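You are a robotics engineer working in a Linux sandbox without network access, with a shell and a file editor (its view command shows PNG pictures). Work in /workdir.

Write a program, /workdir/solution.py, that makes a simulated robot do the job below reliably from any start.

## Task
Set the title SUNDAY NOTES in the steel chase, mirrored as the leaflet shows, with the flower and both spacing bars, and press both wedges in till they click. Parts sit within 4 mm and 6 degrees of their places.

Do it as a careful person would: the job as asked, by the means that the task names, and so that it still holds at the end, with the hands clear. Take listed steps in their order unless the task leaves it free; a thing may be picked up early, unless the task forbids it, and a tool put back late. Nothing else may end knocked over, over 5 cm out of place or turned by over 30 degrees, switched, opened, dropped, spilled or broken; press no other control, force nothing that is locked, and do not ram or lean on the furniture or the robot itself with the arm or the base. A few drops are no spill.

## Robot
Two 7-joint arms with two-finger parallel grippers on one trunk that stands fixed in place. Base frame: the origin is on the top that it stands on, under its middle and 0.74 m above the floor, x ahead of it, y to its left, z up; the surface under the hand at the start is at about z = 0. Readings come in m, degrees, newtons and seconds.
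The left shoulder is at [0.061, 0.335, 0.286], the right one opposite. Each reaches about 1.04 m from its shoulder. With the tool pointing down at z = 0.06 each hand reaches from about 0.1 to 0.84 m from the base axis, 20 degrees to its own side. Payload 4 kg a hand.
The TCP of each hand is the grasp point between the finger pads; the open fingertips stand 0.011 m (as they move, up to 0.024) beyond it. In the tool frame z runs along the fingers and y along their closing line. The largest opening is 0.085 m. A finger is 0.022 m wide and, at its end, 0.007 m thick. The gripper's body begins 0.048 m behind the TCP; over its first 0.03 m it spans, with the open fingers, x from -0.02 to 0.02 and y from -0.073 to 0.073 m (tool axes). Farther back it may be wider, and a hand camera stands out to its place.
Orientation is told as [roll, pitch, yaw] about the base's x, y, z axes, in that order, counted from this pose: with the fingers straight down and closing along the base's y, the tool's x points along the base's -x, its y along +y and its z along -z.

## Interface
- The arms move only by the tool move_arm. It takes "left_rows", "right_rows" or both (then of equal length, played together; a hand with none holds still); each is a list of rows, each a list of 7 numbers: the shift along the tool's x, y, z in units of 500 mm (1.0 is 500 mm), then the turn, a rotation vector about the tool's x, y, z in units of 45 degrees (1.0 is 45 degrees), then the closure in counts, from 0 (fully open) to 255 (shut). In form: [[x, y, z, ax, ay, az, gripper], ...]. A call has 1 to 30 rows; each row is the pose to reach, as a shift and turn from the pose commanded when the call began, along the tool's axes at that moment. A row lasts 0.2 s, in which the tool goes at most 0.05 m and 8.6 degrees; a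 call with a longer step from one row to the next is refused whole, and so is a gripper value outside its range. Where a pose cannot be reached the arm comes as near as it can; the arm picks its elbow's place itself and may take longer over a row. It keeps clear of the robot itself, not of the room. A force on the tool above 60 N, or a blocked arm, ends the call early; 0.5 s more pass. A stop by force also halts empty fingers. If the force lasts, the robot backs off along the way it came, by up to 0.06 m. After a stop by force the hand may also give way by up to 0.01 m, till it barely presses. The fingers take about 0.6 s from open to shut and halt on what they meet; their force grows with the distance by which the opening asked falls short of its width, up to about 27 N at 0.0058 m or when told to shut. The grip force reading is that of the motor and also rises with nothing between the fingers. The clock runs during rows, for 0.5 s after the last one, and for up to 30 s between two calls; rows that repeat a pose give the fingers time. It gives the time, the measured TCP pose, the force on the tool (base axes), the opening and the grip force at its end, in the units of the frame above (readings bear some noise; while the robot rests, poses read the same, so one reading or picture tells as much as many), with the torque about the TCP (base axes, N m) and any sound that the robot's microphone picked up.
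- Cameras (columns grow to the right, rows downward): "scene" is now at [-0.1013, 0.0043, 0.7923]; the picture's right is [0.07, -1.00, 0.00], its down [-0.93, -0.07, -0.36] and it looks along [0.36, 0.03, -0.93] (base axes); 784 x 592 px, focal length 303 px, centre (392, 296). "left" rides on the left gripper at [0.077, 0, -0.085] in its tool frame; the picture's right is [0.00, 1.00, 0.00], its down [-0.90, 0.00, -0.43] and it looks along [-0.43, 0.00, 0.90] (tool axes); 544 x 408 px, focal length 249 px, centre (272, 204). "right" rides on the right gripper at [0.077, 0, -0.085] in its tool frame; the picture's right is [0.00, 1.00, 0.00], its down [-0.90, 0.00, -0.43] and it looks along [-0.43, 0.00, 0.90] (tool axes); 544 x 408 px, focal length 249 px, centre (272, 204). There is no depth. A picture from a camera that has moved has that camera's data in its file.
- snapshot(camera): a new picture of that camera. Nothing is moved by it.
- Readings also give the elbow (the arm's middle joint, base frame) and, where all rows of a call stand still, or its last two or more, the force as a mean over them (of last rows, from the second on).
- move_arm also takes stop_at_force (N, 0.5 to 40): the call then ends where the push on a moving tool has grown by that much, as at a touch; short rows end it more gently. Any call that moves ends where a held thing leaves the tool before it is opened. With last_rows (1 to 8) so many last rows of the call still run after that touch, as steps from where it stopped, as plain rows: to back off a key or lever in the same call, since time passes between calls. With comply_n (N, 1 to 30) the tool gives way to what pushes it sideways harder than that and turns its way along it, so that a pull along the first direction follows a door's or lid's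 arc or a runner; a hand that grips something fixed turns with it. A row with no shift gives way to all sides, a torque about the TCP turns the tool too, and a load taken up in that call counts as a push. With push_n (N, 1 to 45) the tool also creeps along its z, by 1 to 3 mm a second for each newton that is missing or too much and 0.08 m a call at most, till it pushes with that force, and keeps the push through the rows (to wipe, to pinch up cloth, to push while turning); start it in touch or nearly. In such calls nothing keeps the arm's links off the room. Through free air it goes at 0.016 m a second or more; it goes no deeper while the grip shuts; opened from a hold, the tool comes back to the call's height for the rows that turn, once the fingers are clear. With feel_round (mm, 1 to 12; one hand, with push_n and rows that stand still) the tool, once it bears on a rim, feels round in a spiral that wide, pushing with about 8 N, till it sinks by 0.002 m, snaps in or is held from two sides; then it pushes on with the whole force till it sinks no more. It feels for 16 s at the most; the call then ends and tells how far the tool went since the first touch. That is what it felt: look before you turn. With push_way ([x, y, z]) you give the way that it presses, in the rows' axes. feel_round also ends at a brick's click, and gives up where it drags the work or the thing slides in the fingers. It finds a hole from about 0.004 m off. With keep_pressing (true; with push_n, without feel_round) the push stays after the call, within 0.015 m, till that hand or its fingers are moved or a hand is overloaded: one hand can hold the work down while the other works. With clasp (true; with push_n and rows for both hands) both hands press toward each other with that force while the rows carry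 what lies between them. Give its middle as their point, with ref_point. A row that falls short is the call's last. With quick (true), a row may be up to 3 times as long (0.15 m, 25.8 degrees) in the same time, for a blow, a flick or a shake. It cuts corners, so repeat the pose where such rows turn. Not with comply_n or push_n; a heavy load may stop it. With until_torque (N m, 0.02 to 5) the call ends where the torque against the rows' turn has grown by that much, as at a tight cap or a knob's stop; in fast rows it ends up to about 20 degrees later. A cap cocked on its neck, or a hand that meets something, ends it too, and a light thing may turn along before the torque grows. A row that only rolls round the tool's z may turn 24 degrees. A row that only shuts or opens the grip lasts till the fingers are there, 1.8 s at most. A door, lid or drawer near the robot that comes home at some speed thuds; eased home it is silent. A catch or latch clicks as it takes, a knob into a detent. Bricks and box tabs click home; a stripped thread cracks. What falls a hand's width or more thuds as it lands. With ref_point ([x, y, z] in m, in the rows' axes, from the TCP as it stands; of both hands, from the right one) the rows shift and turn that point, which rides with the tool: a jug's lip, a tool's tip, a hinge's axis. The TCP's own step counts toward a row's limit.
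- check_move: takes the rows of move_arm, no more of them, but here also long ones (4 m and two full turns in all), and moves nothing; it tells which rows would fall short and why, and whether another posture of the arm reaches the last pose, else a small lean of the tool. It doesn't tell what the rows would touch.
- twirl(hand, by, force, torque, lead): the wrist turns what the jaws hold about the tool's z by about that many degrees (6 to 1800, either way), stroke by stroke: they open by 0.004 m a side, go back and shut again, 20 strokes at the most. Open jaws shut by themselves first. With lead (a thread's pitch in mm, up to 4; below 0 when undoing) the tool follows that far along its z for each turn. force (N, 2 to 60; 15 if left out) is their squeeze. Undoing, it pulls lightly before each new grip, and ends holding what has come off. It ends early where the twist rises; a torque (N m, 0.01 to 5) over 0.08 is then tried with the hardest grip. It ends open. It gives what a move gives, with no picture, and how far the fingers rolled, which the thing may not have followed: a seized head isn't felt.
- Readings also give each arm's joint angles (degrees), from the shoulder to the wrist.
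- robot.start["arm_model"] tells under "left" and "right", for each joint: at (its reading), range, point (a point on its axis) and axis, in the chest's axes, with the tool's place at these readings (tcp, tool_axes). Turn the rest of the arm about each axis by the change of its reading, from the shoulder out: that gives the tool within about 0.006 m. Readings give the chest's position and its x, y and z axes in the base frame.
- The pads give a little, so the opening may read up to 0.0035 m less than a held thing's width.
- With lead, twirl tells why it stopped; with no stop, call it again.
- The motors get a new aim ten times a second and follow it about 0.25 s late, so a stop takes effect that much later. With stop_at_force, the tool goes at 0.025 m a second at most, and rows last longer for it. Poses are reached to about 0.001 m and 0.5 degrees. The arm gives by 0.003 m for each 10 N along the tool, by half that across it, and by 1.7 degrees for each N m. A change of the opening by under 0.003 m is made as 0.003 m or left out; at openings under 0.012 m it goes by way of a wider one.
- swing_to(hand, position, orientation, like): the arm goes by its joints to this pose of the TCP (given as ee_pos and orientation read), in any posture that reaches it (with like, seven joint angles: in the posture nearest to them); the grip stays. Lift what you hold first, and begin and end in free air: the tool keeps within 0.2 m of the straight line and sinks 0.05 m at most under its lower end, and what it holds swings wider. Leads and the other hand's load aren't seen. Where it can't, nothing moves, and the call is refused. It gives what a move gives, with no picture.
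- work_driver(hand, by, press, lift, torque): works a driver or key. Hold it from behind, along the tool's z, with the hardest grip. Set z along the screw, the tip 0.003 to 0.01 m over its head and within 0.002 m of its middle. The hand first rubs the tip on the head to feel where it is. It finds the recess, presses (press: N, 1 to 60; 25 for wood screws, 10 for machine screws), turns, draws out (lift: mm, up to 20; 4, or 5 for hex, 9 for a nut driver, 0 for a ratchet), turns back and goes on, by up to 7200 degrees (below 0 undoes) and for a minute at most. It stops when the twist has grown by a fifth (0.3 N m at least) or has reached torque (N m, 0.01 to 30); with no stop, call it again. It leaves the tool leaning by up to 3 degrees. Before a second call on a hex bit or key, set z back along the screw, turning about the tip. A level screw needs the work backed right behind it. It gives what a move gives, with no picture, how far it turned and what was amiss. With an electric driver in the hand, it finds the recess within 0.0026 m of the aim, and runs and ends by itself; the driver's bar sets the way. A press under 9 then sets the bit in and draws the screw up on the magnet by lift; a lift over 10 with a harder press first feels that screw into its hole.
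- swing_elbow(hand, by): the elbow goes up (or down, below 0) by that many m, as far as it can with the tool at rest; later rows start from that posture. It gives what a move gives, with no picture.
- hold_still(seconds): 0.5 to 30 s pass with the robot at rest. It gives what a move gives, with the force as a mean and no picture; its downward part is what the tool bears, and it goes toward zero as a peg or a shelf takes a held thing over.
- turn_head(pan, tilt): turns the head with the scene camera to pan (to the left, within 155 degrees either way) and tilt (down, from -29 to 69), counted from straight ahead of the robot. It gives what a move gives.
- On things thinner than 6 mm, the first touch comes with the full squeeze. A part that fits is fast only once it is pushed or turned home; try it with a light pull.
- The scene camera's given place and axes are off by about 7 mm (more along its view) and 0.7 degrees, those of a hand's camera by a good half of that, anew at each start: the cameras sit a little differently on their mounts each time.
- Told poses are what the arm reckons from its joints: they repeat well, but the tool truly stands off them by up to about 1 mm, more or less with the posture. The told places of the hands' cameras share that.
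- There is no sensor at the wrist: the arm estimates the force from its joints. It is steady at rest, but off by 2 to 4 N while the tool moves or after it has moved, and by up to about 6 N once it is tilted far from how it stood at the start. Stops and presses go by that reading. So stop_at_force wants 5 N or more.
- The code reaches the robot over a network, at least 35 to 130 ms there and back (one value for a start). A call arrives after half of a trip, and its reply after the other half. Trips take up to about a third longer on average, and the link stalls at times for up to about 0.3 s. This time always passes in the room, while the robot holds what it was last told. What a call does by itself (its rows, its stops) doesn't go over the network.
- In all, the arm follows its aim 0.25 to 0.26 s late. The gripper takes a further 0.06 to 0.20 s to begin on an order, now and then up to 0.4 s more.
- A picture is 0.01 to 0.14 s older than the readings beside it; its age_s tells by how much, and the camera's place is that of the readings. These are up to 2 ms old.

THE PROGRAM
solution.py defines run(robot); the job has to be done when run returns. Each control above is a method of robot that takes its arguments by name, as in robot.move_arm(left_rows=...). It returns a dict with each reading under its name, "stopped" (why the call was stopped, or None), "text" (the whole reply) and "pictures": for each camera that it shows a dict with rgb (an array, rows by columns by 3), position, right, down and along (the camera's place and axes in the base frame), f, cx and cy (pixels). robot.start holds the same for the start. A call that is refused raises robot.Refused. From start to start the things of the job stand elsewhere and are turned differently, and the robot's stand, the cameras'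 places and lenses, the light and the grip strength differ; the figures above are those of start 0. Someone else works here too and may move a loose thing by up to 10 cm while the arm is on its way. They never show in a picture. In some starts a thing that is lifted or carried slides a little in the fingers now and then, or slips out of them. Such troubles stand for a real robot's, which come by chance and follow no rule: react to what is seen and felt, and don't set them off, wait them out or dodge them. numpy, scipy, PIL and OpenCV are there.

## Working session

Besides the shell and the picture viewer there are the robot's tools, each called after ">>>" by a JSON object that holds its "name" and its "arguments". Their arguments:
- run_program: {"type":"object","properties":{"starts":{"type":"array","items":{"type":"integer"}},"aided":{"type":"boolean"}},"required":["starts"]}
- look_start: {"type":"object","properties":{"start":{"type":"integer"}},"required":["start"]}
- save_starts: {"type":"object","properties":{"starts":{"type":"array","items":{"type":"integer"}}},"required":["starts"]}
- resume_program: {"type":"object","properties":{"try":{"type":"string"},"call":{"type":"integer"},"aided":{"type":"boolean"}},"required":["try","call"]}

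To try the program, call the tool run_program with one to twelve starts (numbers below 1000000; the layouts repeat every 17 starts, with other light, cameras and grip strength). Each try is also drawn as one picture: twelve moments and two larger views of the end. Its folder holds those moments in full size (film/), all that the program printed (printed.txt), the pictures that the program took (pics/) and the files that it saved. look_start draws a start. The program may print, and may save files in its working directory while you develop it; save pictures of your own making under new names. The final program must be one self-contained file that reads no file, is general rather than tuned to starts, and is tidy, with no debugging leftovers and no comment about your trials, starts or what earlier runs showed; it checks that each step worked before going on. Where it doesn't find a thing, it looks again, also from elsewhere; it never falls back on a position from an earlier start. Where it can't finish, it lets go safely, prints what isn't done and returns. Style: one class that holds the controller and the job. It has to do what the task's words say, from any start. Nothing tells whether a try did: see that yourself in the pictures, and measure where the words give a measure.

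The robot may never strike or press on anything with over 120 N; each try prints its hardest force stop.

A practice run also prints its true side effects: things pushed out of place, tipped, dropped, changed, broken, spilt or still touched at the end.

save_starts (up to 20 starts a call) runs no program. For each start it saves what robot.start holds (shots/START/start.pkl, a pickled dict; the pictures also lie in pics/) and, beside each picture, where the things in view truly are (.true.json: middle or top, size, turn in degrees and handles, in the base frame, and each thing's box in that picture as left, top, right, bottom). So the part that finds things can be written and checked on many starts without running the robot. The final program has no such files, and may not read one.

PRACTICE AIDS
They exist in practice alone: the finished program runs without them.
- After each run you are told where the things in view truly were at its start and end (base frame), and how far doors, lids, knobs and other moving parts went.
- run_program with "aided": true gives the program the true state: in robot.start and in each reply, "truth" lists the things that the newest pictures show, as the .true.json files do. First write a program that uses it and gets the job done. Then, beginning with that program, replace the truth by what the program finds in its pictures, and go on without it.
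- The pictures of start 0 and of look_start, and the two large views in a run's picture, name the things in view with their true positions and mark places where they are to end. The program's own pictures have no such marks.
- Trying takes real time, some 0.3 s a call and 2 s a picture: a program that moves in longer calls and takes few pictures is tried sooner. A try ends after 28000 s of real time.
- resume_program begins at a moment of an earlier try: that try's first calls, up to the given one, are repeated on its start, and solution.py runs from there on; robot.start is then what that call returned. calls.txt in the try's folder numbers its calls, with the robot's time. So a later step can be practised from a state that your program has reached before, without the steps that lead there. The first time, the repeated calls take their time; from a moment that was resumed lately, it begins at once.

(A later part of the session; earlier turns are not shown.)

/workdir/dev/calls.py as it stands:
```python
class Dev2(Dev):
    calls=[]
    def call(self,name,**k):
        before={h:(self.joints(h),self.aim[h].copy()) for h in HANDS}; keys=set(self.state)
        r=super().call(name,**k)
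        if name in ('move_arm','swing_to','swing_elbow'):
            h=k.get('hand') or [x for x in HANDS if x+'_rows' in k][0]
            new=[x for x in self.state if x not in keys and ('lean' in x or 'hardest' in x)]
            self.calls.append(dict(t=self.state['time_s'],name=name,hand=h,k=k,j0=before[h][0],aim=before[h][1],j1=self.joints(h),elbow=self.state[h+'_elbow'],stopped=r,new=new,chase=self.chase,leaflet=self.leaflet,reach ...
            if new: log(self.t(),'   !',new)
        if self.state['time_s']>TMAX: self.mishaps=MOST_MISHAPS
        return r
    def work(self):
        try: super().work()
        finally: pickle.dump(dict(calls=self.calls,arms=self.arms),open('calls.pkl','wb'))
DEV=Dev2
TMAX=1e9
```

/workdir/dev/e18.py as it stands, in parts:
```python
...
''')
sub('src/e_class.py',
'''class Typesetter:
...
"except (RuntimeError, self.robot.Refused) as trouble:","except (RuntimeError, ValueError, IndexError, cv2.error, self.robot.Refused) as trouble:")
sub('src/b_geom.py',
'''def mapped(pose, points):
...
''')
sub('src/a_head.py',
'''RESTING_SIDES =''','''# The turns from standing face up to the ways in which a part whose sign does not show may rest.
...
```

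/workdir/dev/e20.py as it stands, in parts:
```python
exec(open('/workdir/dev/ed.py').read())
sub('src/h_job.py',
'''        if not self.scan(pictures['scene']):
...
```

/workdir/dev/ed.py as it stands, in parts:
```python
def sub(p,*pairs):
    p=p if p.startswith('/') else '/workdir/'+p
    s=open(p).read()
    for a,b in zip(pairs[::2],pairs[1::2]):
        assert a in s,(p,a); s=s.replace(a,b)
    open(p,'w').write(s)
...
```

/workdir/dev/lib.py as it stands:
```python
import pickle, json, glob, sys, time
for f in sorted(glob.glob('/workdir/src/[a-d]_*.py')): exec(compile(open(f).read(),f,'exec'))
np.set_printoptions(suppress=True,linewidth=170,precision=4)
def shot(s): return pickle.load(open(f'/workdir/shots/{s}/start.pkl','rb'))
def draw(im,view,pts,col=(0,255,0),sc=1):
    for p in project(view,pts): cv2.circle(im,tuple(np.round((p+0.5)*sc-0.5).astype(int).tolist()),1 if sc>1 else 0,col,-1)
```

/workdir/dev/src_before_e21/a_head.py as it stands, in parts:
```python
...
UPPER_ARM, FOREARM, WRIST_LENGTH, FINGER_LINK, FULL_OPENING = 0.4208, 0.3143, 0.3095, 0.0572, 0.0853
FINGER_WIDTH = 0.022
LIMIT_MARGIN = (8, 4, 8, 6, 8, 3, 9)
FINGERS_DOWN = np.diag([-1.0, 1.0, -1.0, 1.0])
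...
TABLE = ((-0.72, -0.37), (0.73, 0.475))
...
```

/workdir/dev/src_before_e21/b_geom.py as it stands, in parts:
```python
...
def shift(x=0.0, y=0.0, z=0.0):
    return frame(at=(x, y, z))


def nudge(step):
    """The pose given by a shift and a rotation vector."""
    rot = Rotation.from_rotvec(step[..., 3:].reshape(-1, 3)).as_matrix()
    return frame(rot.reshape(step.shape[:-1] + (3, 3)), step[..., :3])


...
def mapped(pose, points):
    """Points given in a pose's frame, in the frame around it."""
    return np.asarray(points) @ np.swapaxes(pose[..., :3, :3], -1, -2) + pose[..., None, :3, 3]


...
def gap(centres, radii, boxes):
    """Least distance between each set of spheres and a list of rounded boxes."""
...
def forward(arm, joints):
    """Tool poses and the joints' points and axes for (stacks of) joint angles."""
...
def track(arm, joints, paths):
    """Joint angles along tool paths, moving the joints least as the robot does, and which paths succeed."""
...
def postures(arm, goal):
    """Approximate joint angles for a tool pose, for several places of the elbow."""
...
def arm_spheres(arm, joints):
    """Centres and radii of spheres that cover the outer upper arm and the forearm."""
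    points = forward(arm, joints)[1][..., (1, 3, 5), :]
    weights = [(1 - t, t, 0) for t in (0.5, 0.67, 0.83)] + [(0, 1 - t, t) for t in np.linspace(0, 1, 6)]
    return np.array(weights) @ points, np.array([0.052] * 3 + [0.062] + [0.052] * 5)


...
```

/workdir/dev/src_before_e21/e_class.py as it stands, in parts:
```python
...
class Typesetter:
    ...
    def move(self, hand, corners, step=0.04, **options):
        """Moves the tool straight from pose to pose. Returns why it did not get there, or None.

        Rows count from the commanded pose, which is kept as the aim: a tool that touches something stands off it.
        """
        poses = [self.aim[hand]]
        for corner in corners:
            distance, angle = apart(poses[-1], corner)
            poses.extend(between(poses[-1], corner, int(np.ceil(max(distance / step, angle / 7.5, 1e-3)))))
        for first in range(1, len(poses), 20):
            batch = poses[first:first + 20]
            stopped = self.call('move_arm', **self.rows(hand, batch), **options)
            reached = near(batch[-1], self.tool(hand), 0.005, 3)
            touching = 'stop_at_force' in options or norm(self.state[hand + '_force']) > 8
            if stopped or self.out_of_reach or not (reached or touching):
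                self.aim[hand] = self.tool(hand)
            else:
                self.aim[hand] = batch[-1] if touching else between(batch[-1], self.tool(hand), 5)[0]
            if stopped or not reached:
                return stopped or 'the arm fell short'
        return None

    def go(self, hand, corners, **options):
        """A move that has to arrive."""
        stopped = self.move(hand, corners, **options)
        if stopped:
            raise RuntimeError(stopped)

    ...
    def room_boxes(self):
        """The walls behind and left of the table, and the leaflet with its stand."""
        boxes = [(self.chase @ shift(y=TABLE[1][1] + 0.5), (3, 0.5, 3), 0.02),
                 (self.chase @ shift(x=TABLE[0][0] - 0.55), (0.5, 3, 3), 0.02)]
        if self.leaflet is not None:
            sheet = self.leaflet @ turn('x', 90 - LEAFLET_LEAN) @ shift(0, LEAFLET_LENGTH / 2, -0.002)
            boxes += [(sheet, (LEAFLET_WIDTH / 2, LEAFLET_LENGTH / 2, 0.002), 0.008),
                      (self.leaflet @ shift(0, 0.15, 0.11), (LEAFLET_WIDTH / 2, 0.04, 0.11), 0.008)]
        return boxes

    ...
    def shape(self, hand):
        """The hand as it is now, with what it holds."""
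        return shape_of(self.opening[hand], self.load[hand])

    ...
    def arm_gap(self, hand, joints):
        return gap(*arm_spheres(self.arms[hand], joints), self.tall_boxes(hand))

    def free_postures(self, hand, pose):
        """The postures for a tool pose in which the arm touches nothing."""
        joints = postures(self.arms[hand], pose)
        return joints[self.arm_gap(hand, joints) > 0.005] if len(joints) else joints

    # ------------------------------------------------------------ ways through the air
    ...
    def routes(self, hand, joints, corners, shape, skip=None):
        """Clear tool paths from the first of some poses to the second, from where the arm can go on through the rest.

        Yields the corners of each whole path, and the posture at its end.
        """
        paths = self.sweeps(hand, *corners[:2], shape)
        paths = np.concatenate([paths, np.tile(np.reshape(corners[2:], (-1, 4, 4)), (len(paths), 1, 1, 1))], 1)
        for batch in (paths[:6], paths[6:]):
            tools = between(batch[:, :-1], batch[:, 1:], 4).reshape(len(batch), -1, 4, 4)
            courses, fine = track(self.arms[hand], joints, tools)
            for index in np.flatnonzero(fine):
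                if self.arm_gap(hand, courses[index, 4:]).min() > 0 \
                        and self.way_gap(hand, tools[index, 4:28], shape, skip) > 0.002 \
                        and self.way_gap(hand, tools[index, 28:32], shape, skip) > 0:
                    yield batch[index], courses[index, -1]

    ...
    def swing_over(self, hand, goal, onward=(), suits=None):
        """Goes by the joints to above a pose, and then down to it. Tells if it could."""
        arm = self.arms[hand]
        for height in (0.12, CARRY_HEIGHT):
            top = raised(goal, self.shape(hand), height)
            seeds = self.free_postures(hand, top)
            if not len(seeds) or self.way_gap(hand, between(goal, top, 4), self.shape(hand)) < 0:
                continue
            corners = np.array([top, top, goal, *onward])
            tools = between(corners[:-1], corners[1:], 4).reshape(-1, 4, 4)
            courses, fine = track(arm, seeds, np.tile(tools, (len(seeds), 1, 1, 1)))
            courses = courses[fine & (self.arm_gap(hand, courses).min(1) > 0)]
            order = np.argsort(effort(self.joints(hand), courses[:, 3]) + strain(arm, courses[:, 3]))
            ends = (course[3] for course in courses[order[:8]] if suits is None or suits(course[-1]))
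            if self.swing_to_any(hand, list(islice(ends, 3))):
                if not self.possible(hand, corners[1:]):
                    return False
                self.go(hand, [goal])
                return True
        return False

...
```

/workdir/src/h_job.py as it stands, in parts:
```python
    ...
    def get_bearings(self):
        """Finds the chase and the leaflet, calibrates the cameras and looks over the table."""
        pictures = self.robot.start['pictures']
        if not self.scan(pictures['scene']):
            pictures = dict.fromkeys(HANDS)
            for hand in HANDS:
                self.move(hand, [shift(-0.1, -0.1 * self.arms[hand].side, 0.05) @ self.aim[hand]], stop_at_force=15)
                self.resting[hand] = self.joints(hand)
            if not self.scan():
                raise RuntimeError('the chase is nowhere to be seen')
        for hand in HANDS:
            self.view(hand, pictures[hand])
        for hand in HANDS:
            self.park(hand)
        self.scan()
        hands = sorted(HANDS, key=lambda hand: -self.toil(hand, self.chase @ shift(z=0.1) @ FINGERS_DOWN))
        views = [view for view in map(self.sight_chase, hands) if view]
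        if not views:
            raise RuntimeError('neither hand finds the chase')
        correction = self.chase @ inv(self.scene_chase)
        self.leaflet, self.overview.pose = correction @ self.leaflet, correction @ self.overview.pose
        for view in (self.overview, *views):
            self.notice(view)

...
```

>>> {"name": "run_program", "arguments": {"starts": [106,107,109,116,124,126], "aided": true}}

```text
start 106: the program ran to its end; ended at 721 s after 498 calls; force stops 0; side effects: none; picture: runs/046_start106/film.png
truly, at the start (base frame, m): letter s block middle [0.04, 0.109, 0.012], turned 32.0 degrees; letter u block middle [0.552, -0.065, 0.012], turned -77.0 degrees; letter n block middle [0.204, 0.02, 0.017], turned -73.0 degrees; letter d block middle [0.912, 0.028, 0.014], turned -61.0 degrees; letter a block middle [0.728, -0.07, 0.012], turned -80.0 degrees; letter y block middle [0.186, -0.068, 0.012], turned 46.0 degrees; spacing bar middle [0.658, 0.248, 0.007], turned 170.0 degrees; letter n block middle [0.813, 0.024, 0.017], turned -166.0 degrees; letter o block middle [0.361, -0.12, 0.012], turned 91.0 degrees; letter t block middle [0.545, -0.147, 0.012], turned 17.0 degrees; letter e block middle [0.745, 0.094, 0.017], turned -132.0 degrees; letter s block middle [0.87, -0.111, 0.012], turned -97.0 degrees; flower block middle [0.106, 0.025, 0.015], turned 114.0 degrees; spacing bar middle [0.359, -0.066, 0.007], turned 5.0 degrees; locking wedge middle [0.198, -0.131, 0.009], turned -134.0 degrees; locking wedge middle [0.616, 0.166, 0.009], turned -36.0 degrees
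truly, at the end (base frame, m): letter s block middle [0.432, 0.01, 0.016], turned 0.0 degrees; letter u block middle [0.453, 0.01, 0.016], turned -180.0 degrees; letter n block middle [0.477, 0.01, 0.016], turned -180.0 degrees; letter d block middle [0.5, 0.01, 0.016], turned -180.0 degrees; letter a block middle [0.523, 0.01, 0.016], turned -180.0 degrees; letter y block middle [0.546, 0.01, 0.016], turned -180.0 degrees; spacing bar middle [0.5, 0.086, 0.011], turned 0.0 degrees; letter n block middle [0.435, 0.06, 0.016], turned -180.0 degrees; letter o block middle [0.459, 0.06, 0.016], turned -180.0 degrees; letter t block middle [0.482, 0.06, 0.016], turned -180.0 degrees; letter e block middle [0.503, 0.06, 0.016], turned -180.0 degrees; letter s block middle [0.522, 0.06, 0.016], turned 0.0 degrees; flower block middle [0.545, 0.06, 0.016], turned 180.0 degrees; spacing bar middle [0.5, 0.035, 0.011], turned 0.0 degrees; locking wedge middle [0.568, 0.061, 0.021], turned 179.0 degrees; locking wedge middle [0.568, 0.011, 0.021], turned 0.0 degrees
The title is set, and both wedges have clicked.
truth of 16 worst mm/yaw/tilt [1.9 0.6 0. ] clicks 2
seated 16 time  721 pictures 93 cpu 81

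start 107: the program ran to its end; ended at 852 s after 621 calls; force stops 0; side effects: none; picture: runs/046_start107/film.png
truly, at the start (base frame, m): letter s block middle [0.304, -0.089, 0.012], turned -135.0 degrees; letter u block middle [0.911, -0.065, 0.012], turned 60.0 degrees; letter n block middle [0.578, 0.047, 0.016], turned 98.0 degrees; letter d block middle [0.709, 0.169, 0.012], turned -137.0 degrees; letter a block middle [0.646, 0.162, 0.012], turned 92.0 degrees; letter y block middle [0.503, -0.093, 0.012], turned 108.0 degrees; spacing bar middle [0.907, -0.127, 0.007], turned -174.0 degrees; letter n block middle [0.727, 0.292, 0.012], turned -43.0 degrees; letter o block middle [0.451, -0.08, 0.012], turned -161.0 degrees; letter t block middle [0.436, 0.236, 0.012], turned 148.0 degrees; letter e block middle [0.893, 0.021, 0.017], turned 109.0 degrees; letter s block middle [1.016, 0.064, 0.012], turned 89.0 degrees; flower block middle [0.248, 0.12, 0.017], turned 37.0 degrees; spacing bar middle [0.163, -0.073, 0.007], turned 58.0 degrees; locking wedge middle [0.366, -0.143, 0.009], turned 128.0 degrees; locking wedge middle [0.65, -0.083, 0.009], turned 99.0 degrees
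truly, at the end (base frame, m): letter s block middle [0.532, 0.01, 0.016], turned 0.0 degrees; letter u block middle [0.553, 0.01, 0.016], turned -180.0 degrees; letter n block middle [0.535, 0.06, 0.016], turned -180.0 degrees; letter d block middle [0.6, 0.01, 0.016], turned -180.0 degrees; letter a block middle [0.624, 0.01, 0.016], turned 180.0 degrees; letter y block middle [0.647, 0.01, 0.016], turned 180.0 degrees; spacing bar middle [0.6, 0.035, 0.011], turned -180.0 degrees; letter n block middle [0.577, 0.01, 0.016], turned -180.0 degrees; letter o block middle [0.559, 0.06, 0.016], turned -180.0 degrees; letter t block middle [0.582, 0.06, 0.016], turned -180.0 degrees; letter e block middle [0.603, 0.06, 0.016], turned -180.0 degrees; letter s block middle [0.622, 0.06, 0.016], turned 0.0 degrees; flower block middle [0.645, 0.06, 0.016], turned 0.0 degrees; spacing bar middle [0.6, 0.086, 0.011], turned -180.0 degrees; locking wedge middle [0.668, 0.061, 0.021], turned 180.0 degrees; locking wedge middle [0.668, 0.011, 0.021], turned -180.0 degrees
Trouble: the N is not in the left hand
The title is set, and both wedges have clicked.
truth of 16 worst mm/yaw/tilt [1.2 0.3 0. ] clicks 2
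seated 16 time  852 pictures 118 cpu 118

start 109: the program ran to its end; ended at 765 s after 545 calls; force stops 0; side effects: none; picture: runs/046_start109/film.png
truly, at the start (base frame, m): letter s block middle [0.215, -0.091, 0.012], turned 85.0 degrees; letter u block middle [0.484, -0.053, 0.012], turned -82.0 degrees; letter n block middle [0.038, 0.13, 0.012], turned 36.0 degrees; letter d block middle [0.712, 0.233, 0.012], turned 7.0 degrees; letter a block middle [0.944, 0.031, 0.012], turned 152.0 degrees; letter y block middle [0.221, -0.143, 0.012], turned -95.0 degrees; spacing bar middle [0.843, -0.178, 0.007], turned -61.0 degrees; letter n block middle [0.668, -0.085, 0.015], turned -148.0 degrees; letter o block middle [0.101, -0.071, 0.012], turned -64.0 degrees; letter t block middle [0.537, 0.022, 0.016], turned 37.0 degrees; letter e block middle [0.719, 0.083, 0.017], turned 111.0 degrees; letter s block middle [0.776, 0.046, 0.017], turned 112.0 degrees; flower block middle [0.252, 0.207, 0.012], turned -111.0 degrees; spacing bar middle [0.374, -0.067, 0.007], turned 72.0 degrees; locking wedge middle [0.567, -0.097, 0.009], turned -56.0 degrees; locking wedge middle [0.471, 0.21, 0.009], turned 122.0 degrees
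truly, at the end (base frame, m): letter s block middle [0.432, 0.01, 0.016], turned 0.0 degrees; letter u block middle [0.453, 0.01, 0.016], turned 180.0 degrees; letter n block middle [0.435, 0.06, 0.016], turned 180.0 degrees; letter d block middle [0.5, 0.01, 0.016], turned 180.0 degrees; letter a block middle [0.523, 0.01, 0.016], turned 180.0 degrees; letter y block middle [0.547, 0.01, 0.016], turned 180.0 degrees; spacing bar middle [0.5, 0.085, 0.011], turned -180.0 degrees; letter n block middle [0.477, 0.01, 0.016], turned 180.0 degrees; letter o block middle [0.459, 0.06, 0.016], turned 0.0 degrees; letter t block middle [0.482, 0.06, 0.016], turned -180.0 degrees; letter e block middle [0.503, 0.06, 0.016], turned 180.0 degrees; letter s block middle [0.522, 0.06, 0.016], turned 0.0 degrees; flower block middle [0.545, 0.06, 0.016], turned 0.0 degrees; spacing bar middle [0.5, 0.035, 0.011], turned 0.0 degrees; locking wedge middle [0.568, 0.011, 0.021], turned 0.0 degrees; locking wedge middle [0.568, 0.061, 0.021], turned 0.0 degrees
The title is set, and both wedges have clicked.
truth of 16 worst mm/yaw/tilt [1.5 0.1 0. ] clicks 2
seated 16 time  765 pictures 102 cpu 87

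start 116: the program ran to its end; ended at 868 s after 598 calls; force stops 0; side effects: none; picture: runs/046_start116/film.png
truly, at the start (base frame, m): letter s block middle [0.548, -0.07, 0.012], turned -100.0 degrees; letter u block middle [0.687, 0.239, 0.012], turned 116.0 degrees; letter n block middle [0.466, 0.001, 0.012], turned 1.0 degrees; letter d block middle [0.652, -0.064, 0.012], turned -75.0 degrees; letter a block middle [0.617, -0.137, 0.012], turned 26.0 degrees; letter y block middle [0.637, 0.048, 0.016], turned -19.0 degrees; spacing bar middle [0.841, 0.291, 0.007], turned 132.0 degrees; letter n block middle [0.964, -0.136, 0.012], turned -29.0 degrees; letter o block middle [0.533, -0.15, 0.012], turned 26.0 degrees; letter t block middle [0.618, 0.171, 0.012], turned -82.0 degrees; letter e block middle [0.579, 0.042, 0.016], turned 29.0 degrees; letter s block middle [0.819, -0.201, 0.012], turned 68.0 degrees; flower block middle [0.224, 0.219, 0.012], turned 14.0 degrees; spacing bar middle [0.34, -0.103, 0.007], turned 35.0 degrees; locking wedge middle [0.455, -0.081, 0.009], turned -91.0 degrees; locking wedge middle [0.713, -0.026, 0.009], turned 151.0 degrees
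truly, at the end (base frame, m): letter s block middle [0.532, 0.01, 0.016], turned -180.0 degrees; letter u block middle [0.553, 0.01, 0.016], turned -180.0 degrees; letter n block middle [0.577, 0.01, 0.016], turned -180.0 degrees; letter d block middle [0.6, 0.01, 0.016], turned 180.0 degrees; letter a block middle [0.623, 0.01, 0.016], turned 180.0 degrees; letter y block middle [0.647, 0.01, 0.016], turned 180.0 degrees; spacing bar middle [0.6, 0.086, 0.011], turned 0.0 degrees; letter n block middle [0.535, 0.06, 0.016], turned 180.0 degrees; letter o block middle [0.559, 0.06, 0.016], turned 180.0 degrees; letter t block middle [0.582, 0.06, 0.016], turned 180.0 degrees; letter e block middle [0.603, 0.06, 0.016], turned 180.0 degrees; letter s block middle [0.623, 0.06, 0.016], turned 0.0 degrees; flower block middle [0.645, 0.06, 0.016], turned 0.0 degrees; spacing bar middle [0.6, 0.035, 0.011], turned 0.0 degrees; locking wedge middle [0.668, 0.011, 0.021], turned 180.0 degrees; locking wedge middle [0.668, 0.061, 0.021], turned 180.0 degrees
Trouble: stopped in row 3 (right hand): the held thing left the tool; the commanded pose is now the measured one
Trouble: stopped in row 2 (left hand): the held thing left the tool; the commanded pose is now the measured one
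Trouble: the wedge is not in the left hand
The title is set, and both wedges have clicked.
truth of 16 worst mm/yaw/tilt [2.  0.3 0. ] clicks 2
seated 16 time  868 pictures 116 cpu 118

start 124: the program ran to its end; ended at 836 s after 603 calls; force stops 0; side effects: none; picture: runs/046_start124/film.png
truly, at the start (base frame, m): letter s block middle [0.304, -0.089, 0.012], turned -135.0 degrees; letter u block middle [0.911, -0.065, 0.012], turned 60.0 degrees; letter n block middle [0.578, 0.047, 0.016], turned 98.0 degrees; letter d block middle [0.709, 0.169, 0.012], turned -137.0 degrees; letter a block middle [0.646, 0.162, 0.012], turned 92.0 degrees; letter y block middle [0.503, -0.093, 0.012], turned 108.0 degrees; spacing bar middle [0.907, -0.127, 0.007], turned -174.0 degrees; letter n block middle [0.727, 0.292, 0.012], turned -43.0 degrees; letter o block middle [0.451, -0.08, 0.012], turned -161.0 degrees; letter t block middle [0.436, 0.236, 0.012], turned 148.0 degrees; letter e block middle [0.893, 0.021, 0.017], turned 109.0 degrees; letter s block middle [1.016, 0.064, 0.012], turned 89.0 degrees; flower block middle [0.248, 0.12, 0.017], turned 37.0 degrees; spacing bar middle [0.163, -0.073, 0.007], turned 58.0 degrees; locking wedge middle [0.366, -0.143, 0.009], turned 128.0 degrees; locking wedge middle [0.65, -0.083, 0.009], turned 99.0 degrees
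truly, at the end (base frame, m): letter s block middle [0.532, 0.01, 0.016], turned 0.0 degrees; letter u block middle [0.554, 0.01, 0.016], turned -180.0 degrees; letter n block middle [0.578, 0.01, 0.016], turned -180.0 degrees; letter d block middle [0.601, 0.01, 0.016], turned 180.0 degrees; letter a block middle [0.624, 0.01, 0.016], turned 180.0 degrees; letter y block middle [0.647, 0.01, 0.016], turned 180.0 degrees; spacing bar middle [0.6, 0.035, 0.011], turned 0.0 degrees; letter n block middle [0.535, 0.061, 0.016], turned 180.0 degrees; letter o block middle [0.559, 0.06, 0.016], turned 180.0 degrees; letter t block middle [0.582, 0.06, 0.016], turned 180.0 degrees; letter e block middle [0.603, 0.06, 0.016], turned 180.0 degrees; letter s block middle [0.622, 0.06, 0.016], turned 180.0 degrees; flower block middle [0.645, 0.06, 0.016], turned 0.0 degrees; spacing bar middle [0.6, 0.086, 0.011], turned 180.0 degrees; locking wedge middle [0.668, 0.061, 0.021], turned 179.0 degrees; locking wedge middle [0.668, 0.011, 0.021], turned 0.0 degrees
The title is set, and both wedges have clicked.
truth of 16 worst mm/yaw/tilt [0.9 1.  0. ] clicks 2
seated 16 time  836 pictures 114 cpu 115

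start 126: the program ran to its end; ended at 805 s after 561 calls; force stops 0; side effects: none; picture: runs/046_start126/film.png
truly, at the start (base frame, m): letter s block middle [0.215, -0.091, 0.012], turned 85.0 degrees; letter u block middle [0.484, -0.053, 0.012], turned -82.0 degrees; letter n block middle [0.038, 0.13, 0.012], turned 36.0 degrees; letter d block middle [0.712, 0.233, 0.012], turned 7.0 degrees; letter a block middle [0.944, 0.031, 0.012], turned 152.0 degrees; letter y block middle [0.221, -0.143, 0.012], turned -95.0 degrees; spacing bar middle [0.843, -0.178, 0.007], turned -61.0 degrees; letter n block middle [0.668, -0.085, 0.015], turned -148.0 degrees; letter o block middle [0.101, -0.071, 0.012], turned -64.0 degrees; letter t block middle [0.537, 0.022, 0.016], turned 37.0 degrees; letter e block middle [0.719, 0.083, 0.017], turned 111.0 degrees; letter s block middle [0.776, 0.046, 0.017], turned 112.0 degrees; flower block middle [0.252, 0.207, 0.012], turned -111.0 degrees; spacing bar middle [0.374, -0.067, 0.007], turned 72.0 degrees; locking wedge middle [0.567, -0.097, 0.009], turned -56.0 degrees; locking wedge middle [0.471, 0.21, 0.009], turned 122.0 degrees
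truly, at the end (base frame, m): letter s block middle [0.432, 0.01, 0.016], turned 180.0 degrees; letter u block middle [0.453, 0.01, 0.016], turned 180.0 degrees; letter n block middle [0.435, 0.06, 0.016], turned 180.0 degrees; letter d block middle [0.5, 0.01, 0.016], turned 180.0 degrees; letter a block middle [0.523, 0.01, 0.016], turned 180.0 degrees; letter y block middle [0.547, 0.01, 0.016], turned 180.0 degrees; spacing bar middle [0.5, 0.086, 0.011], turned -180.0 degrees; letter n block middle [0.477, 0.01, 0.016], turned 180.0 degrees; letter o block middle [0.459, 0.06, 0.016], turned 180.0 degrees; letter t block middle [0.482, 0.06, 0.016], turned 180.0 degrees; letter e block middle [0.503, 0.06, 0.016], turned 180.0 degrees; letter s block middle [0.523, 0.06, 0.016], turned 0.0 degrees; flower block middle [0.545, 0.06, 0.016], turned 180.0 degrees; spacing bar middle [0.5, 0.035, 0.011], turned 0.0 degrees; locking wedge middle [0.568, 0.011, 0.021], turned 0.0 degrees; locking wedge middle [0.568, 0.061, 0.021], turned 0.0 degrees
The title is set, and both wedges have clicked.
truth of 16 worst mm/yaw/tilt [2.  0.3 0. ] clicks 2
seated 16 time  805 pictures 107 cpu 95
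```

```bash
cd /workdir; cat > dev/t50.py <<'E'
exec(open('/workdir/dev/lib.py').read())
def rowposes(c):
    r=np.array(c['k'][c['hand']+'_rows'])[:,:6]*([0.5]*3+[np.pi/4]*3); return c['aim']@nudge(r)
def load(pre):
    out=[]
    for p in pre:
        for f in sorted(glob.glob(f'/workdir/runs/{p}*/calls.pkl')):
            d=pickle.load(open(f,'rb'))
            for c in d['calls']:
                c['run']=f.split('/')[-2]; c['arm']=d['arms'][c['hand']]; out.append(c)
    return out
def wallgap(c,j):
    cs,r=arm_spheres(c['arm'],j); return (TABLE[1][1]-0.02-mapped(inv(c['chase']),cs)[...,1]-r).min(-1)
if __name__=='__main__' and sys.argv[0].endswith('t50.py'):
    R=[]
    for c in load(sys.argv[1:]):
        if c['new']: print('NEW',c['run'],c['t'],c['new'])
        if c['name']!='move_arm' or c['stopped'] or 'push_n' in c['k'] or c['chase'] is None: continue
        P=rowposes(c); course,f=track(c['arm'],c['j0'],P[None]); course=course[0]
        e=forward(c['arm'],np.array([course[-1],c['j1']]))[1][:,3]
        R.append((norm(e[0]-e[1]),c,course,wallgap(c,course).min(),wallgap(c,course[-1]),wallgap(c,c['j1'])))
    d=np.array([r[0] for r in R]); print(len(R),np.percentile(d,[50,90,95,99,100]))
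    np.set_printoptions(precision=0)
    for r in sorted(R,key=lambda r:-r[0])[:25]:
        c=r[1]; print('%s %4.0f %5s dev %.0f n %d'%(c['run'][4:],c['t'],c['hand'],1e3*r[0],len(r[2])),'from',c['j0'],'pred',r[2][-1],'act',c['j1'],'maxq4 %.0f minq2 %.0f minq6 %.0f'%(r[2][:,3].max(),r[2][:,1].min(),r[2][:,5].min()),c['reach'])
    print('nearest wall')
    for r in sorted(R,key=lambda r:min(r[3],r[5]))[:20]:
        c=r[1]; print('%s %4.0f %5s dev %.0f n %d'%(c['run'][4:],c['t'],c['hand'],1e3*r[0],len(r[2])),'min pred %.0f end pred %.0f act %.0f'%(1e3*r[3],1e3*r[4],1e3*r[5]),c['j1'])
    g=np.array([r[3] for r in R if r[1]['hand']=='right']); print([(x,(g<x).sum()) for x in (0.01,0.02,0.03,0.04,0.05,0.06,0.08,1)])
E
python dev/t50.py 046 043
```

```text
2227 [0.0012 0.0032 0.0041 0.0091 0.0439]
start109  565  left dev 44 n 20 from [100.  62.  28. 115. -91. -35.   6.] pred [ -5.  58. -60.  59.  24.  65.  53.] act [ -1.  53. -45.  59.   9.  63.  61.] maxq4 126 minq2 21 minq6 -44 False
start126  592  left dev 40 n 20 from [ 99.  63.  28. 115. -91. -35.   6.] pred [-12.  64. -61.  84.  47.  32.  20.] act [ -9.  59. -52.  85.  32.  27.  30.] maxq4 117 minq2 44 minq6 -37 False
start109  539  left dev 33 n 6 from [ 16.  42. -11.  97.  48.  -7. -34.] pred [  6.  74. -32.  66. 102. -16. -51.] act [ 10.  71. -22.  66.  93. -22. -50.] maxq4 94 minq2 47 minq6 -16 False
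start126  410  left dev 26 n 20 from [-17.   5.  -2.  62.   0. 110.  66.] pred [ 57.  37. -50. 109.  36.  52. -61.] act [ 61.  34. -43. 109.  30.  49. -55.] maxq4 118 minq2 -15 minq6 52 False
start124  432  left dev 25 n 20 from [ 40.  82.  20.  36.  51.  41. -96.] pred [  98.   59.   35.  116.   51.   38. -150.] act [ 101.   61.   40.  116.   44.   35. -144.] maxq4 127 minq2 59 minq6 11 False
start109   77 right dev 19 n 13 from [ 42.  24.  -7. 127.  50.  23.  57.] pred [ -1.  41. -24. 106.  -6.  40. 136.] act [ -4.  42. -30. 106.  -0.  40. 130.] maxq4 124 minq2 11 minq6 30 False
start109  541  left dev 19 n 2 from [ 10.  71. -22.  66.  93. -22. -50.] pred [ 16.  77. -12.  47. 106. -29. -74.] act [ 19.  77.  -4.  47.  98. -33. -73.] maxq4 58 minq2 74 minq6 -29 False
start124  443  left dev 18 n 20 from [ 102.   64.   32.  108.   39.   46. -145.] pred [ 15.  35. -45. 107.  31.  51. -15.] act [ 12.  37. -50. 107.  35.  53. -18.] maxq4 134 minq2 23 minq6 2 False
start106  568  left dev 17 n 2 from [-30.  44. -44. 113.  67.   7. 155.] pred [  0.  40.  -7. 118.  60. -15. 149.] act [ -3.  40. -12. 118.  56. -13. 155.] maxq4 118 minq2 40 minq6 -15 False
start106  547  left dev 15 n 8 from [  8.  36. -10. 106.  32.  21.  47.] pred [ 15.  62. -14.  47.  24.  89.  62.] act [18. 61. -7. 47. 18. 88. 65.] maxq4 106 minq2 36 minq6 21 False
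start124  486  left dev 14 n 20 from [ 18.  86.  11.  25. -18.   9.   7.] pred [ 56.  52.   5. 126. -68. -56.  -0.] act [ 53.  52.   2. 126. -68. -58.   1.] maxq4 128 minq2 52 minq6 -56 False
start106  671 right dev 14 n 20 from [ 42.  46. -13. 110.   5.  60. -12.] pred [ 69.  15.  -7. 112.  41.  47. -91.] act [ 77.  15.   2. 112.  38.  46. -88.] maxq4 112 minq2 11 minq6 46 False
start126  563  left dev 13 n 20 from [-16.   5.  -0.  62.  -0. 110. -34.] pred [ 19.  55.  -4.  86.  64. -25. -42.] act [ 17.  55.  -7.  86.  64. -23. -39.] maxq4 114 minq2 -1 minq6 -25 False
start106  142 right dev 12 n 20 from [ 18.  75.  -8.  48. -19.   6.  30.] pred [ 45.  54. -17. 113. -36. -53.  23.] act [ 43.  55. -20. 113. -37. -54.  25.] maxq4 113 minq2 54 minq6 -53 False
start107  311 right dev 11 n 3 from [104.  53.  47. 110. -12.  34. -89.] pred [106.  51.  48. 110. -11.  36. -90.] act [105.  50.  46. 110.  -8.  36. -93.] maxq4 110 minq2 51 minq6 34 False
start124  438  left dev 10 n 3 from [ 102.   66.   35.  108.   38.   41. -144.] pred [ 103.   64.   34.  107.   36.   44. -143.] act [ 102.   64.   32.  108.   39.   46. -145.] maxq4 108 minq2 64 minq6 42 False
start109  196  left dev 10 n 20 from [-10.   5.   5.  62.  -1. 110.  54.] pred [ 4. 54. -2. 60.  2. 66. 54.] act [ 2. 54. -6. 60.  6. 66. 52.] maxq4 78 minq2 5 minq6 66 False
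start116  702  left dev 10 n 8 from [ 40.  54.   3.  63. -15.  80.  -3.] pred [ 41.  34.  -3. 116. -21.  11.   6.] act [ 44.  34.   1. 116. -30.  12.  15.] maxq4 116 minq2 34 minq6 11 False
start106  503  left dev 10 n 14 from [-11.   5.   5.  62.  -1. 110.  56.] pred [12. 39.  1. 88. -1. 53. -1.] act [10. 39. -3. 88.  2. 54. -3.] maxq4 91 minq2 5 minq6 53 False
start92   17  left dev 10 n 20 from [-19.   5.  -5.  62.   0. 110. 120.] pred [ 19.  35. -16.  86.  10.  61.  52.] act [ 22.  34. -12.  86.   8.  61.  54.] maxq4 90 minq2 4 minq6 61 False
start109  635  left dev 10 n 2 from [ -4.  54. -54. 100.  76.  23. 146.] pred [  6.  54. -43. 102.  91.  16. 126.] act [  4.  55. -46. 102.  93.  18. 125.] maxq4 102 minq2 54 minq6 16 False
start124  115  left dev 9 n 20 from [-11.   5.   4.  62.  -0. 110.  62.] pred [-1. 56. -1. 56.  1. 68. 60.] act [-2. 56. -4. 56.  4. 68. 58.] maxq4 76 minq2 5 minq6 68 False
start126  412  left dev 9 n 1 from [ 55.  43. -41. 104.  31.  52. -45.] pred [ 59.  39. -37. 112.  36.  40. -54.] act [ 57.  40. -40. 112.  38.  42. -56.] maxq4 112 minq2 39 minq6 40 False
start107  102  left dev 9 n 8 from [ 50.  30.  38. 119. -29.  40. -53.] pred [  99.   43.   53.  113.  -29.   55. -120.] act [ 100.   44.   55.  113.  -31.   56. -119.] maxq4 122 minq2 30 minq6 39 False
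start109  553  left dev 9 n 20 from [ 23.  83.   2.  34. 102. -35. -86.] pred [ 97.  57.  29. 116. -90. -36.  11.] act [ 98.  57.  31. 116. -91. -34.  12.] maxq4 117 minq2 55 minq6 -40 False
nearest wall
start109   88 right dev 2 n 14 min pred -9 end pred 90 act 91 [ 42.  29.  10. 108.  -7.  44.  44.]
start109   77 right dev 19 n 13 min pred 2 end pred 8 act -9 [ -4.  42. -30. 106.  -0.  40. 130.]
start116  465 right dev 3 n 6 min pred -2 end pred -2 act -0 [ -3.  40. -30.  91.  23.  55. -10.]
start107   16 right dev 6 n 20 min pred 7 end pred 102 act 104 [31. 52. -3. 49.  2. 79. 57.]
start116  464 right dev 4 n 20 min pred 11 end pred 11 act 7 [ -1.  45. -38.  88.  31.  58.  11.]
start109   25 right dev 9 n 20 min pred 10 end pred 93 act 96 [33. 39. -7. 74.  5. 67. 49.]
start109  497 right dev 6 n 20 min pred 10 end pred 147 act 148 [ 57.  44. -16.  78.  13.  60.  -7.]
start106   24 right dev 5 n 20 min pred 11 end pred 94 act 96 [34. 39. -7. 74.  4. 67. 50.]
start124   25 right dev 3 n 20 min pred 11 end pred 105 act 106 [30. 51. -3. 50.  3. 79. 57.]
start124  513 right dev 5 n 20 min pred 11 end pred 102 act 104 [ 36.  42. -17.  82.  13.  58.  64.]
start124  284 right dev 0 n 20 min pred 12 end pred 68 act 69 [15. 60.  6. 54. -1. 36. -7.]
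start107  367 right dev 9 n 20 min pred 12 end pred 102 act 101 [ 37.  40. -24.  96.  20.  50.  50.]
start92   26 right dev 3 n 20 min pred 12 end pred 96 act 97 [33. 39. -6. 74.  5. 67. 50.]
start126   25 right dev 5 n 20 min pred 13 end pred 96 act 99 [33. 39. -7. 74.  5. 67. 50.]
start106  659 right dev 2 n 14 min pred 13 end pred 106 act 107 [ 38.  41. -12. 101.   6.  74.  -7.]
start116  467 right dev 3 n 2 min pred 14 end pred 31 act 29 [  3.  45. -29.  91.  26.  51. -16.]
start116   25 right dev 3 n 20 min pred 15 end pred 109 act 108 [30. 51. -4. 50.  3. 79. 57.]
start126  369 right dev 2 n 20 min pred 16 end pred 85 act 85 [ 43.  25. -34. 104.  16.  56.  33.]
start116  393 right dev 2 n 20 min pred 16 end pred 85 act 86 [ 20.  61.   5.  50.   8.  59. -51.]
start107  552 right dev 3 n 20 min pred 17 end pred 142 act 141 [ 53.  43. -31.  85.  24.  58. 128.]
[(0.01, np.int64(5)), (0.02, np.int64(23)), (0.03, np.int64(33)), (0.04, np.int64(47)), (0.05, np.int64(65)), (0.06, np.int64(75)), (0.08, np.int64(120)), (1, np.int64(908))]
```

```bash
cd /workdir; cat > dev/t51.py <<'E'
exec(open('/workdir/dev/t50.py').read())
R=[]
for c in load(sys.argv[1:]):
    if c['name']!='swing_to': continue
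    like=np.array(c['k']['like']); e=forward(c['arm'],np.array([like,c['j1']]))[1][:,3]
    R.append((norm(e[0]-e[1]),c,wallgap(c,np.linspace(c['j0'],c['j1'],20)).min(),wallgap(c,np.linspace(c['j0'],like,20)).min(),like))
print(len(R),np.percentile([r[0] for r in R],[50,90,95,99,100])); np.set_printoptions(precision=0)
for r in sorted(R,key=lambda r:-r[0])[:8]: c=r[1]; print(c['run'][4:],c['t'],c['hand'],'dev %.0f'%(1e3*r[0]),r[4],c['j1'])
for r in sorted(R,key=lambda r:r[2])[:14]: c=r[1]; print(c['run'][4:],c['t'],c['hand'],'gap %.0f planned %.0f'%(1e3*r[2],1e3*r[3]),c['j0'],c['j1'])
Q=[]
for c in load(sys.argv[1:]):
    if c['name']!='move_arm' or c['stopped'] or 'push_n' in c['k'] or c['chase'] is None: continue
    P=np.array([c['aim'],*rowposes(c)]); course=track(c['arm'],c['j0'],P[None])[0][0]; e=forward(c['arm'],np.array([course[-1],c['j1']]))[1][:,3]
    Q.append((1e3*norm(e[0]-e[1]),np.abs(np.diff(course,axis=0)).max(1).sum()))
Q=np.array(Q); np.set_printoptions(precision=2)
for lo,hi in ((0,3),(3,10),(10,20),(20,40),(40,80),(80,150),(150,999)):
    m=(Q[:,1]>=lo)&(Q[:,1]<hi); print(lo,hi,m.sum(),np.percentile(Q[m,0],[50,95,100]))
E
python dev/t51.py 046 043; grep -n -B3 -m2 "leant" runs/024_start22/trace.txt | cut -c1-150;  grep -n -B3 -m1 "leant" runs/020_start7/trace.txt | cut -c1-150
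```

```text
95 [0.0016 0.003  0.0031 0.0036 0.0094]
start116 406.3 right dev 9 [  41.   64.   34.   70.   58.   17. -105.] [  42.   64.   37.   70.   54.   16. -103.]
start107 496.4 left dev 3 [ 28.  64.  16.  61.  14.  -3. -31.] [ 28.  64.  17.  61.  16.  -3. -33.]
start124 504.4 left dev 3 [  7.  15.  -3.  73. -29.  63.  15.] [  9.  15.  -0.  74. -31.  63.  16.]
start116 795.1 left dev 3 [ 71.  54.  28.  68. -12.  83. -58.] [ 72.  54.  30.  68. -13.  82. -58.]
start124 341.7 right dev 3 [13. 31. -6. 54.  5. 95. 85.] [12. 31. -8. 54.  6. 94. 84.]
start92 21.3 left dev 3 [-15.   5.   0.  62.   0. 110.  54.] [-11.   5.   4.  62.  -0. 110.  55.]
start107 586.8 right dev 3 [  0.   5.   0.  62.   0. 110. 116.] [ -4.   5.  -5.  62.   0. 110. 116.]
start124 108.4 right dev 3 [15. 33. -5. 49.  1. 90. 26.] [14. 33. -6. 49.  2. 90. 26.]
start92 9.6 right gap 2 planned 2 [ -4.  21. -40.  93.  14.  72. 141.] [ -2.   5.  -2.  62.   0. 110. 120.]
start126 8.5 right gap 2 planned 2 [ -7.  20. -44.  90.  14.  76. 141.] [ -3.   5.  -3.  62.   0. 110. 120.]
start107 9.0 right gap 6 planned 8 [  2.  23. -37.  88.  14.  75. 139.] [ -3.   5.  -4.  62.   0. 110. 120.]
start107 586.8 right gap 7 planned 10 [  5.  16. -24.  88.   4.  82. 118.] [ -4.   5.  -5.  62.   0. 110. 116.]
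start124 343.6 right gap 9 planned 11 [12. 31. -8. 54.  6. 94. 84.] [ -2.   5.  -3.  62.   0. 110.  84.]
start124 573.6 right gap 10 planned 11 [  3.  18. -27.  88.   6.  83. 112.] [ -1.   5.  -1.  62.  -0. 110. 109.]
start109 531.7 right gap 10 planned 12 [ 22.  46. -27.  71.  21.  67.  71.] [ -2.   5.  -3.  62.   0. 110.  69.]
start109 380.0 right gap 11 planned 13 [  9.  28. -29.  70.  22.  92. 101.] [ -3.   5.  -3.  62.  -0. 110.  99.]
start107 486.5 right gap 11 planned 10 [ 17.  31.  -2.  51.   1.  96. 132.] [  2.   5.   2.  62.  -0. 110. 120.]
start107 348.1 right gap 12 planned 11 [33. 49.  2. 60. -2. 72. 28.] [  2.   5.   3.  62.  -0. 110.  29.]
start107 20.1 right gap 12 planned 10 [31. 52. -3. 49.  2. 79. 57.] [  4.   5.   4.  62.  -0. 110.  57.]
start106 498.5 right gap 12 planned 11 [35. 43. -0. 72.  0. 65. 85.] [  3.   5.   3.  62.  -0. 110.  85.]
start126 558.6 right gap 13 planned 13 [  6.  30.  -3.  55.   5.  86. -18.] [ -1.   5.  -1.  62.   0. 110. -18.]
start116 164.0 right gap 13 planned 12 [ 36.  51.   7.  54. -10.  83. -29.] [  3.   5.   3.  62.  -0. 110. -27.]
0 3 1201 [0.99 2.74 5.08]
3 10 418 [ 1.2   4.16 10.62]
10 20 112 [1.48 4.44 9.17]
20 40 111 [ 1.55  4.29 19.2 ]
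40 80 248 [ 1.96  7.25 33.13]
80 150 131 [ 2.07  7.35 25.39]
150 999 6 [22.06 42.82 43.89]
284-1106     at [-4.4  0.3 15.8] [-0.1  0.   0.2] force [-1.3 -2.9  0.5]
285-1107     at [-4.5  0.3  8.3] [0.2 5.9 0.1] force [-2.7 -2.1  1.7]
286-1108     at [-2.5  0.2  7.6] [0.2 5.7 0.1] force [-3.2 -1.8  0.8]
287:     short: [ 4.8 -0.7 -2.1] [ 24.4  56.7   4.   63.4  -1.4  53.8 -21.9] [9.9 0.6 1.3] [('right hand out of reach, approached as far as the arm ca
304-1062   taken True v128 [359.4 150.8  16.5] tilt 0.0 width 29.9
305-1066   v129 load moved [-0.5 -0.1  0.3] [0.2 1.8 0. ]
306-1066   v129 chase [-0.2 -0.3  0.4] -0.23
307:     short: [-1.9  0.  -9.6] [ 14.3  62.8 -47.5  61.5  42.3  72.7 122.8] [-0.9 -1.8 16.6] [('the right upper arm leant on something, up to 9 N', '
```

```bash
cd /workdir; cat > dev/e22.py <<'E'
exec(open('/workdir/dev/ed.py').read())
sub('src/a_head.py', "FINGER_WIDTH = 0.022\n", """FINGER_WIDTH, ELBOW_RADIUS = 0.022, 0.062
# The elbow picks its own way: it is given this much room, and may stray so far for each degree that a joint turns.
ELBOW_ROOM, ELBOW_DRIFT = 0.02, 0.0005
""")
sub('src/b_geom.py', "[0.052] * 3 + [0.062] + [0.052] * 5", "[0.052] * 3 + [ELBOW_RADIUS] + [0.052] * 5")
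sub('src/e_class.py', """        for first in range(1, len(poses), 20):
            batch = poses[first:first + 20]
            stopped =""", """        poses = poses[1:]
        while poses:
            count = self.safe_rows(hand, poses[:20])
            if not count:
                return 'the elbow has no room'
            batch, poses = poses[:count], poses[count:]
            stopped =""",
'''    def go(self, hand, corners, **options):''', '''    def safe_rows(self, hand, poses):
        """How many of some poses the arm may go through before its elbow has to be checked again."""
        course = track(self.arms[hand], self.joints(hand), np.array([[self.aim[hand], *poses]]))[0][0]
        rooms = self.elbow_gap(hand, course)
        drifts = ELBOW_DRIFT * np.abs(np.diff(course, axis=0)).max(1).cumsum()
        return max(int(rooms[1] > min(0, rooms[0] - 0.0005)), np.argmin([*(rooms[1:] > drifts), False]))

    def go(self, hand, corners, **options):''',
'''        """The walls behind and left of the table, and the leaflet with its stand."""
''', '''        """The walls behind and left of the table, and the leaflet with its stand."""
        if self.chase is None:
            return []
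''',
'''    def free_postures(self, hand, pose):
        """The postures for a tool pose in which the arm touches nothing."""
        joints = postures(self.arms[hand], pose)
        return joints[self.arm_gap(hand, joints) > 0.005] if len(joints) else joints
''', '''    def elbow_gap(self, hand, joints):
        return gap(forward(self.arms[hand], joints)[1][..., 3:4, :], ELBOW_RADIUS, self.room_boxes())

    def free_postures(self, hand, pose):
        """The postures for a tool pose in which the arm touches nothing."""
        joints = postures(self.arms[hand], pose)
        joints = joints[self.arm_gap(hand, joints) > 0.005] if len(joints) else joints
        return joints[self.elbow_gap(hand, joints) > ELBOW_ROOM] if len(joints) else joints
''',
'''            for index in np.flatnonzero(fine):
''', '''            rooms = np.minimum(ELBOW_ROOM, self.elbow_gap(hand, joints) + np.linspace(-0.003, 0.02, tools.shape[1]))
            for index in np.flatnonzero(fine & (self.elbow_gap(hand, courses) > rooms).all(1)):
''',
'''            courses = courses[fine & (self.arm_gap(hand, courses).min(1) > 0)]
''', '''            fine &= (self.arm_gap(hand, courses).min(1) > 0) & (self.elbow_gap(hand, courses).min(1) > ELBOW_ROOM)
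            courses = courses[fine]
''')
sub('src/h_job.py', "self.move(hand, [shift(-0.1, -0.1 * self.arms[hand].side, 0.05) @ self.aim[hand]], stop_at_force=15)", "self.move(hand, [shift(-0.05, 0, 0.15) @ self.aim[hand]], stop_at_force=15)")
E
python dev/e22.py; python dev/build.py dev/trace.py dev/calls.py; cat dev/mockall.sh; cat dev/fallback.py; sed -n 1,200p dev/mock2.py | cut -c1-170 | head -70
```

```text
2182 lines
#!/bin/bash
printf '%s\n' "$@" | OMP_NUM_THREADS=1 OPENBLAS_NUM_THREADS=1 xargs -P 2 -I{} sh -c 'timeout ${T:-200} python /workdir/dev/mock2.py {} || echo start {} TIMEOUT'
CALLS=[0]
def find_chase(view,_f=find_chase):
    CALLS[0]+=1
    return None if CALLS[0] in (1,2,3,4,6,8) else _f(view)
class Fall(DEV):
    def set_part(self,hand):
        if self.seated==2:
            self.mishaps=MOST_MISHAPS; raise RuntimeError('forced')
        super().set_part(hand)
    def recover(self):
        if self.mishaps>=MOST_MISHAPS: raise RuntimeError('forced recover')
        super().recover()
DEV=Fall
# planner test with oracle vision: python dev/mock2.py start...   (uses src/*.py + dev/trace.py)
import sys, os, glob
src=''.join(open(f).read() for f in sorted(glob.glob('/workdir/src/[a-y]_*.py')))
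exec(compile(src,'solution.py','exec'))
m=open('/workdir/dev/mock.py').read(); exec(m[m.index('class Mock'):m.index("if __name__")])
import pickle, json, time
VERBOSE=os.environ.get('V')
def world(n):
    from collections import Counter
    need=Counter(k for k,_ in SLOTS); W=[]
    for s in range(n%17,57,17):
        for f in sorted(glob.glob(f'/workdir/shots/{s}/pics/*.true.json'))[::-1]:
            for t in json.load(open(f))['things']:
                if t['name'] not in TN: continue
                k=TN[t['name']]; P=shift(*t['centre'])@turn('z',t['yaw'])@turn('y',90 if t['tilt']>60 else 0)@turn('x',t['tilt'] if t['tilt']<60 else 0)
                if need[k]>0 and all(norm(w.pose[:3,3]-P[:3,3])>0.02 for w in W): W.append(Record(kind=k,pose=P)); need[k]-=1
    return W
def find_parts(view,chase,boxes,known=()):
    out=[]
    for w in WORLD:
        if any(norm(k.pose[:3,3]-w.pose[:3,3])<0.008 for k in known): continue
        sight=view.pose[:3,3]-w.pose[:3,3]; scale=view.f/norm(sight)
        if visible(view,corners_of(w.kind,w.pose),boxes).mean()<0.5 or unit(sight)[2]<0.4: continue
        q=scale*unit(sight)[2]**2 if scale>LEAST_SCALE else 0; sure=q>0 and in_sight(view,w.kind,w.pose,boxes)>0.85; k=w.kind
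        if k in OUTLINES and w.pose[2,2]<0.7: k='block'; sure&=q>CLOSE_LOOK
        elif k in OUTLINES and not sure: k='block'
        out.append(Record(kind=k,pose=w.pose.copy(),sure=sure,quality=q))
    return out
def fit_part(views,kind,pose,*a):
    return pose,1.0
def find_chase(view,f=find_chase):
    global CH
    if CH is None: CH=f(view)
    return CH
os.makedirs('/tmp/mock',exist_ok=True)
for n in map(int,sys.argv[1:]):
    os.makedirs(f'/tmp/mock/{n}',exist_ok=True); os.chdir(f'/tmp/mock/{n}')
    exec(open('/workdir/dev/trace.py').read().replace("pickle.dump(","(lambda *a:0)(").replace("open('v%03d.pkl'%self.n,'wb')","0")); WORLD=world(n); CH=None
    class Oracle(Dev):
        def fit_chase(s,view,pose,*a): return pose
        def advance(s):
            pickle.dump({k:v for k,v in vars(s).items() if k not in('robot','held')},open('state.pkl','wb')); super().advance()
        def recover(s):
            super().recover(); s.mishaps+=6
        def measure_load(s,*a): pass
        def puzzle_out(s,part,view):
            w=min(WORLD,key=lambda w:norm(w.pose[:3,3]-part.pose[:3,3])); vars(part).update(kind='block' if w.kind in OUTLINES and w.pose[2,2]<0.7 else w.kind,pose=w.pose
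        def sits(s,*a): return True
        def inspect(s): s.in_doubt=False; s.look_at('bar', s.chase @ shift(z=RIM), (0.18, 0.22), list(s.chases))
        def holding(s,h): return True
        def press(s,*a): super().press(*a); s.clicked=True
        def feel(s,h,seat,g): return np.eye(4)
        def take(s,part,hold):
            r=super().take(part,hold)
            if r:
                s.held=min(WORLD,key=lambda w:norm(w.pose[:3,3]-part.pose[:3,3])); WORLD[:]=[w for w in WORLD if w is not s.held]; s.rel0=inv(part.pose)@s.held.pose
            return r
        def let_go(s,hand,spare):
            p=super().let_go(hand,spare); s.held.pose=grounded(s.held.kind,p.pose@s.rel0); WORLD.append(s.held); return p
    from collections import Counter
    print=lambda *a,_p=__builtins__.print,**k: None if a[0]=='Trouble:' or a[0].startswith('The title') else _p(*a,**k)
    missing=Counter(k for k,_ in SLOTS)-Counter(w.kind for w in WORLD)
    for i,k in enumerate(missing): WORLD.append(Record(kind=k,pose=shift(0.16,0.0-0.06*i,0.0115)))
    r=Mock(n); d=Oracle(r); t=time.time()
    try: d.work()
    except Exception: log(traceback.format_exc()); print(traceback.format_exc()[-400:])
    T=open('trace.txt').read()
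    print('start',n,'seated',d.seated,'sim %.0f s, %d calls, %d pics, cpu %.0f s'%(r.t,r.calls,d.n,time.time()-t),len(d.chases),'hands; aside',T.count('put aside'),'swing
```

```bash
cd /workdir; nproc; T=280 dev/mockall.sh 4 5 7 14 2>&1 | cut -c1-220
```

```text
2
start 4 seated 16 sim 573 s, 438 calls, 93 pics, cpu 49 s 2 hands; aside 7 swings 5 loaded 0 trouble 0 
start 5 seated 16 sim 654 s, 469 calls, 93 pics, cpu 51 s 2 hands; aside 7 swings 12 loaded 0 trouble 0 
start 7 seated 16 sim 632 s, 460 calls, 93 pics, cpu 47 s 2 hands; aside 6 swings 11 loaded 0 trouble 0 
start 14 seated 16 sim 611 s, 453 calls, 91 pics, cpu 47 s 2 hands; aside 7 swings 8 loaded 0 trouble 0 
```

```bash
cd /workdir; cat runs/0{26,30,34,41,42,46}_*/trace.txt | grep -o "('[a-z][^']*'," | sed 's/[0-9]\+/N/g' | sort | uniq -c | sort -rn | head -20; echo; for r in runs/0{26,30,34,41,42,46}_*; do n=$(grep -n "short:" $r/trace.txt | tail -1 | cut -d: -f1); echo -n "${n:-0}/$(wc -l < $r/trace.txt) "; done
```

```text
    303 ('true',
     13 ('right hand out of reach, approached as far as the arm can',
      2 ('the right upper arm leant on something, up to N N',
      2 ('stops so far',
      2 ('hardest press of base, trunk or arm so far',
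      1 ('left hand out of reach, approached as far as the arm can',

0/239 0/230 0/213 181/204 0/215 0/219 0/213 0/218 0/376 0/315 0/214 133/221 0/207 0/198 0/225 0/210 90/226 92/250 0/213 85/220 76/201 0/229 0/237 0/202 0/224 171/237 0/222 75/219 83/215 0/270 0/276 173/214 0/205 0/213 0/209 0/196 180/238 0/247 187/230 158/249 0/211 0/201 162/216 0/223 166/212 90/228 0/208 0/209 173/223 0/183 176/219 176/223 151/194 0/224 116/238 177/237 135/226 145/228 0/233 0/208 0/194 178/235 163/206 0/232 0/227 0/217 
```

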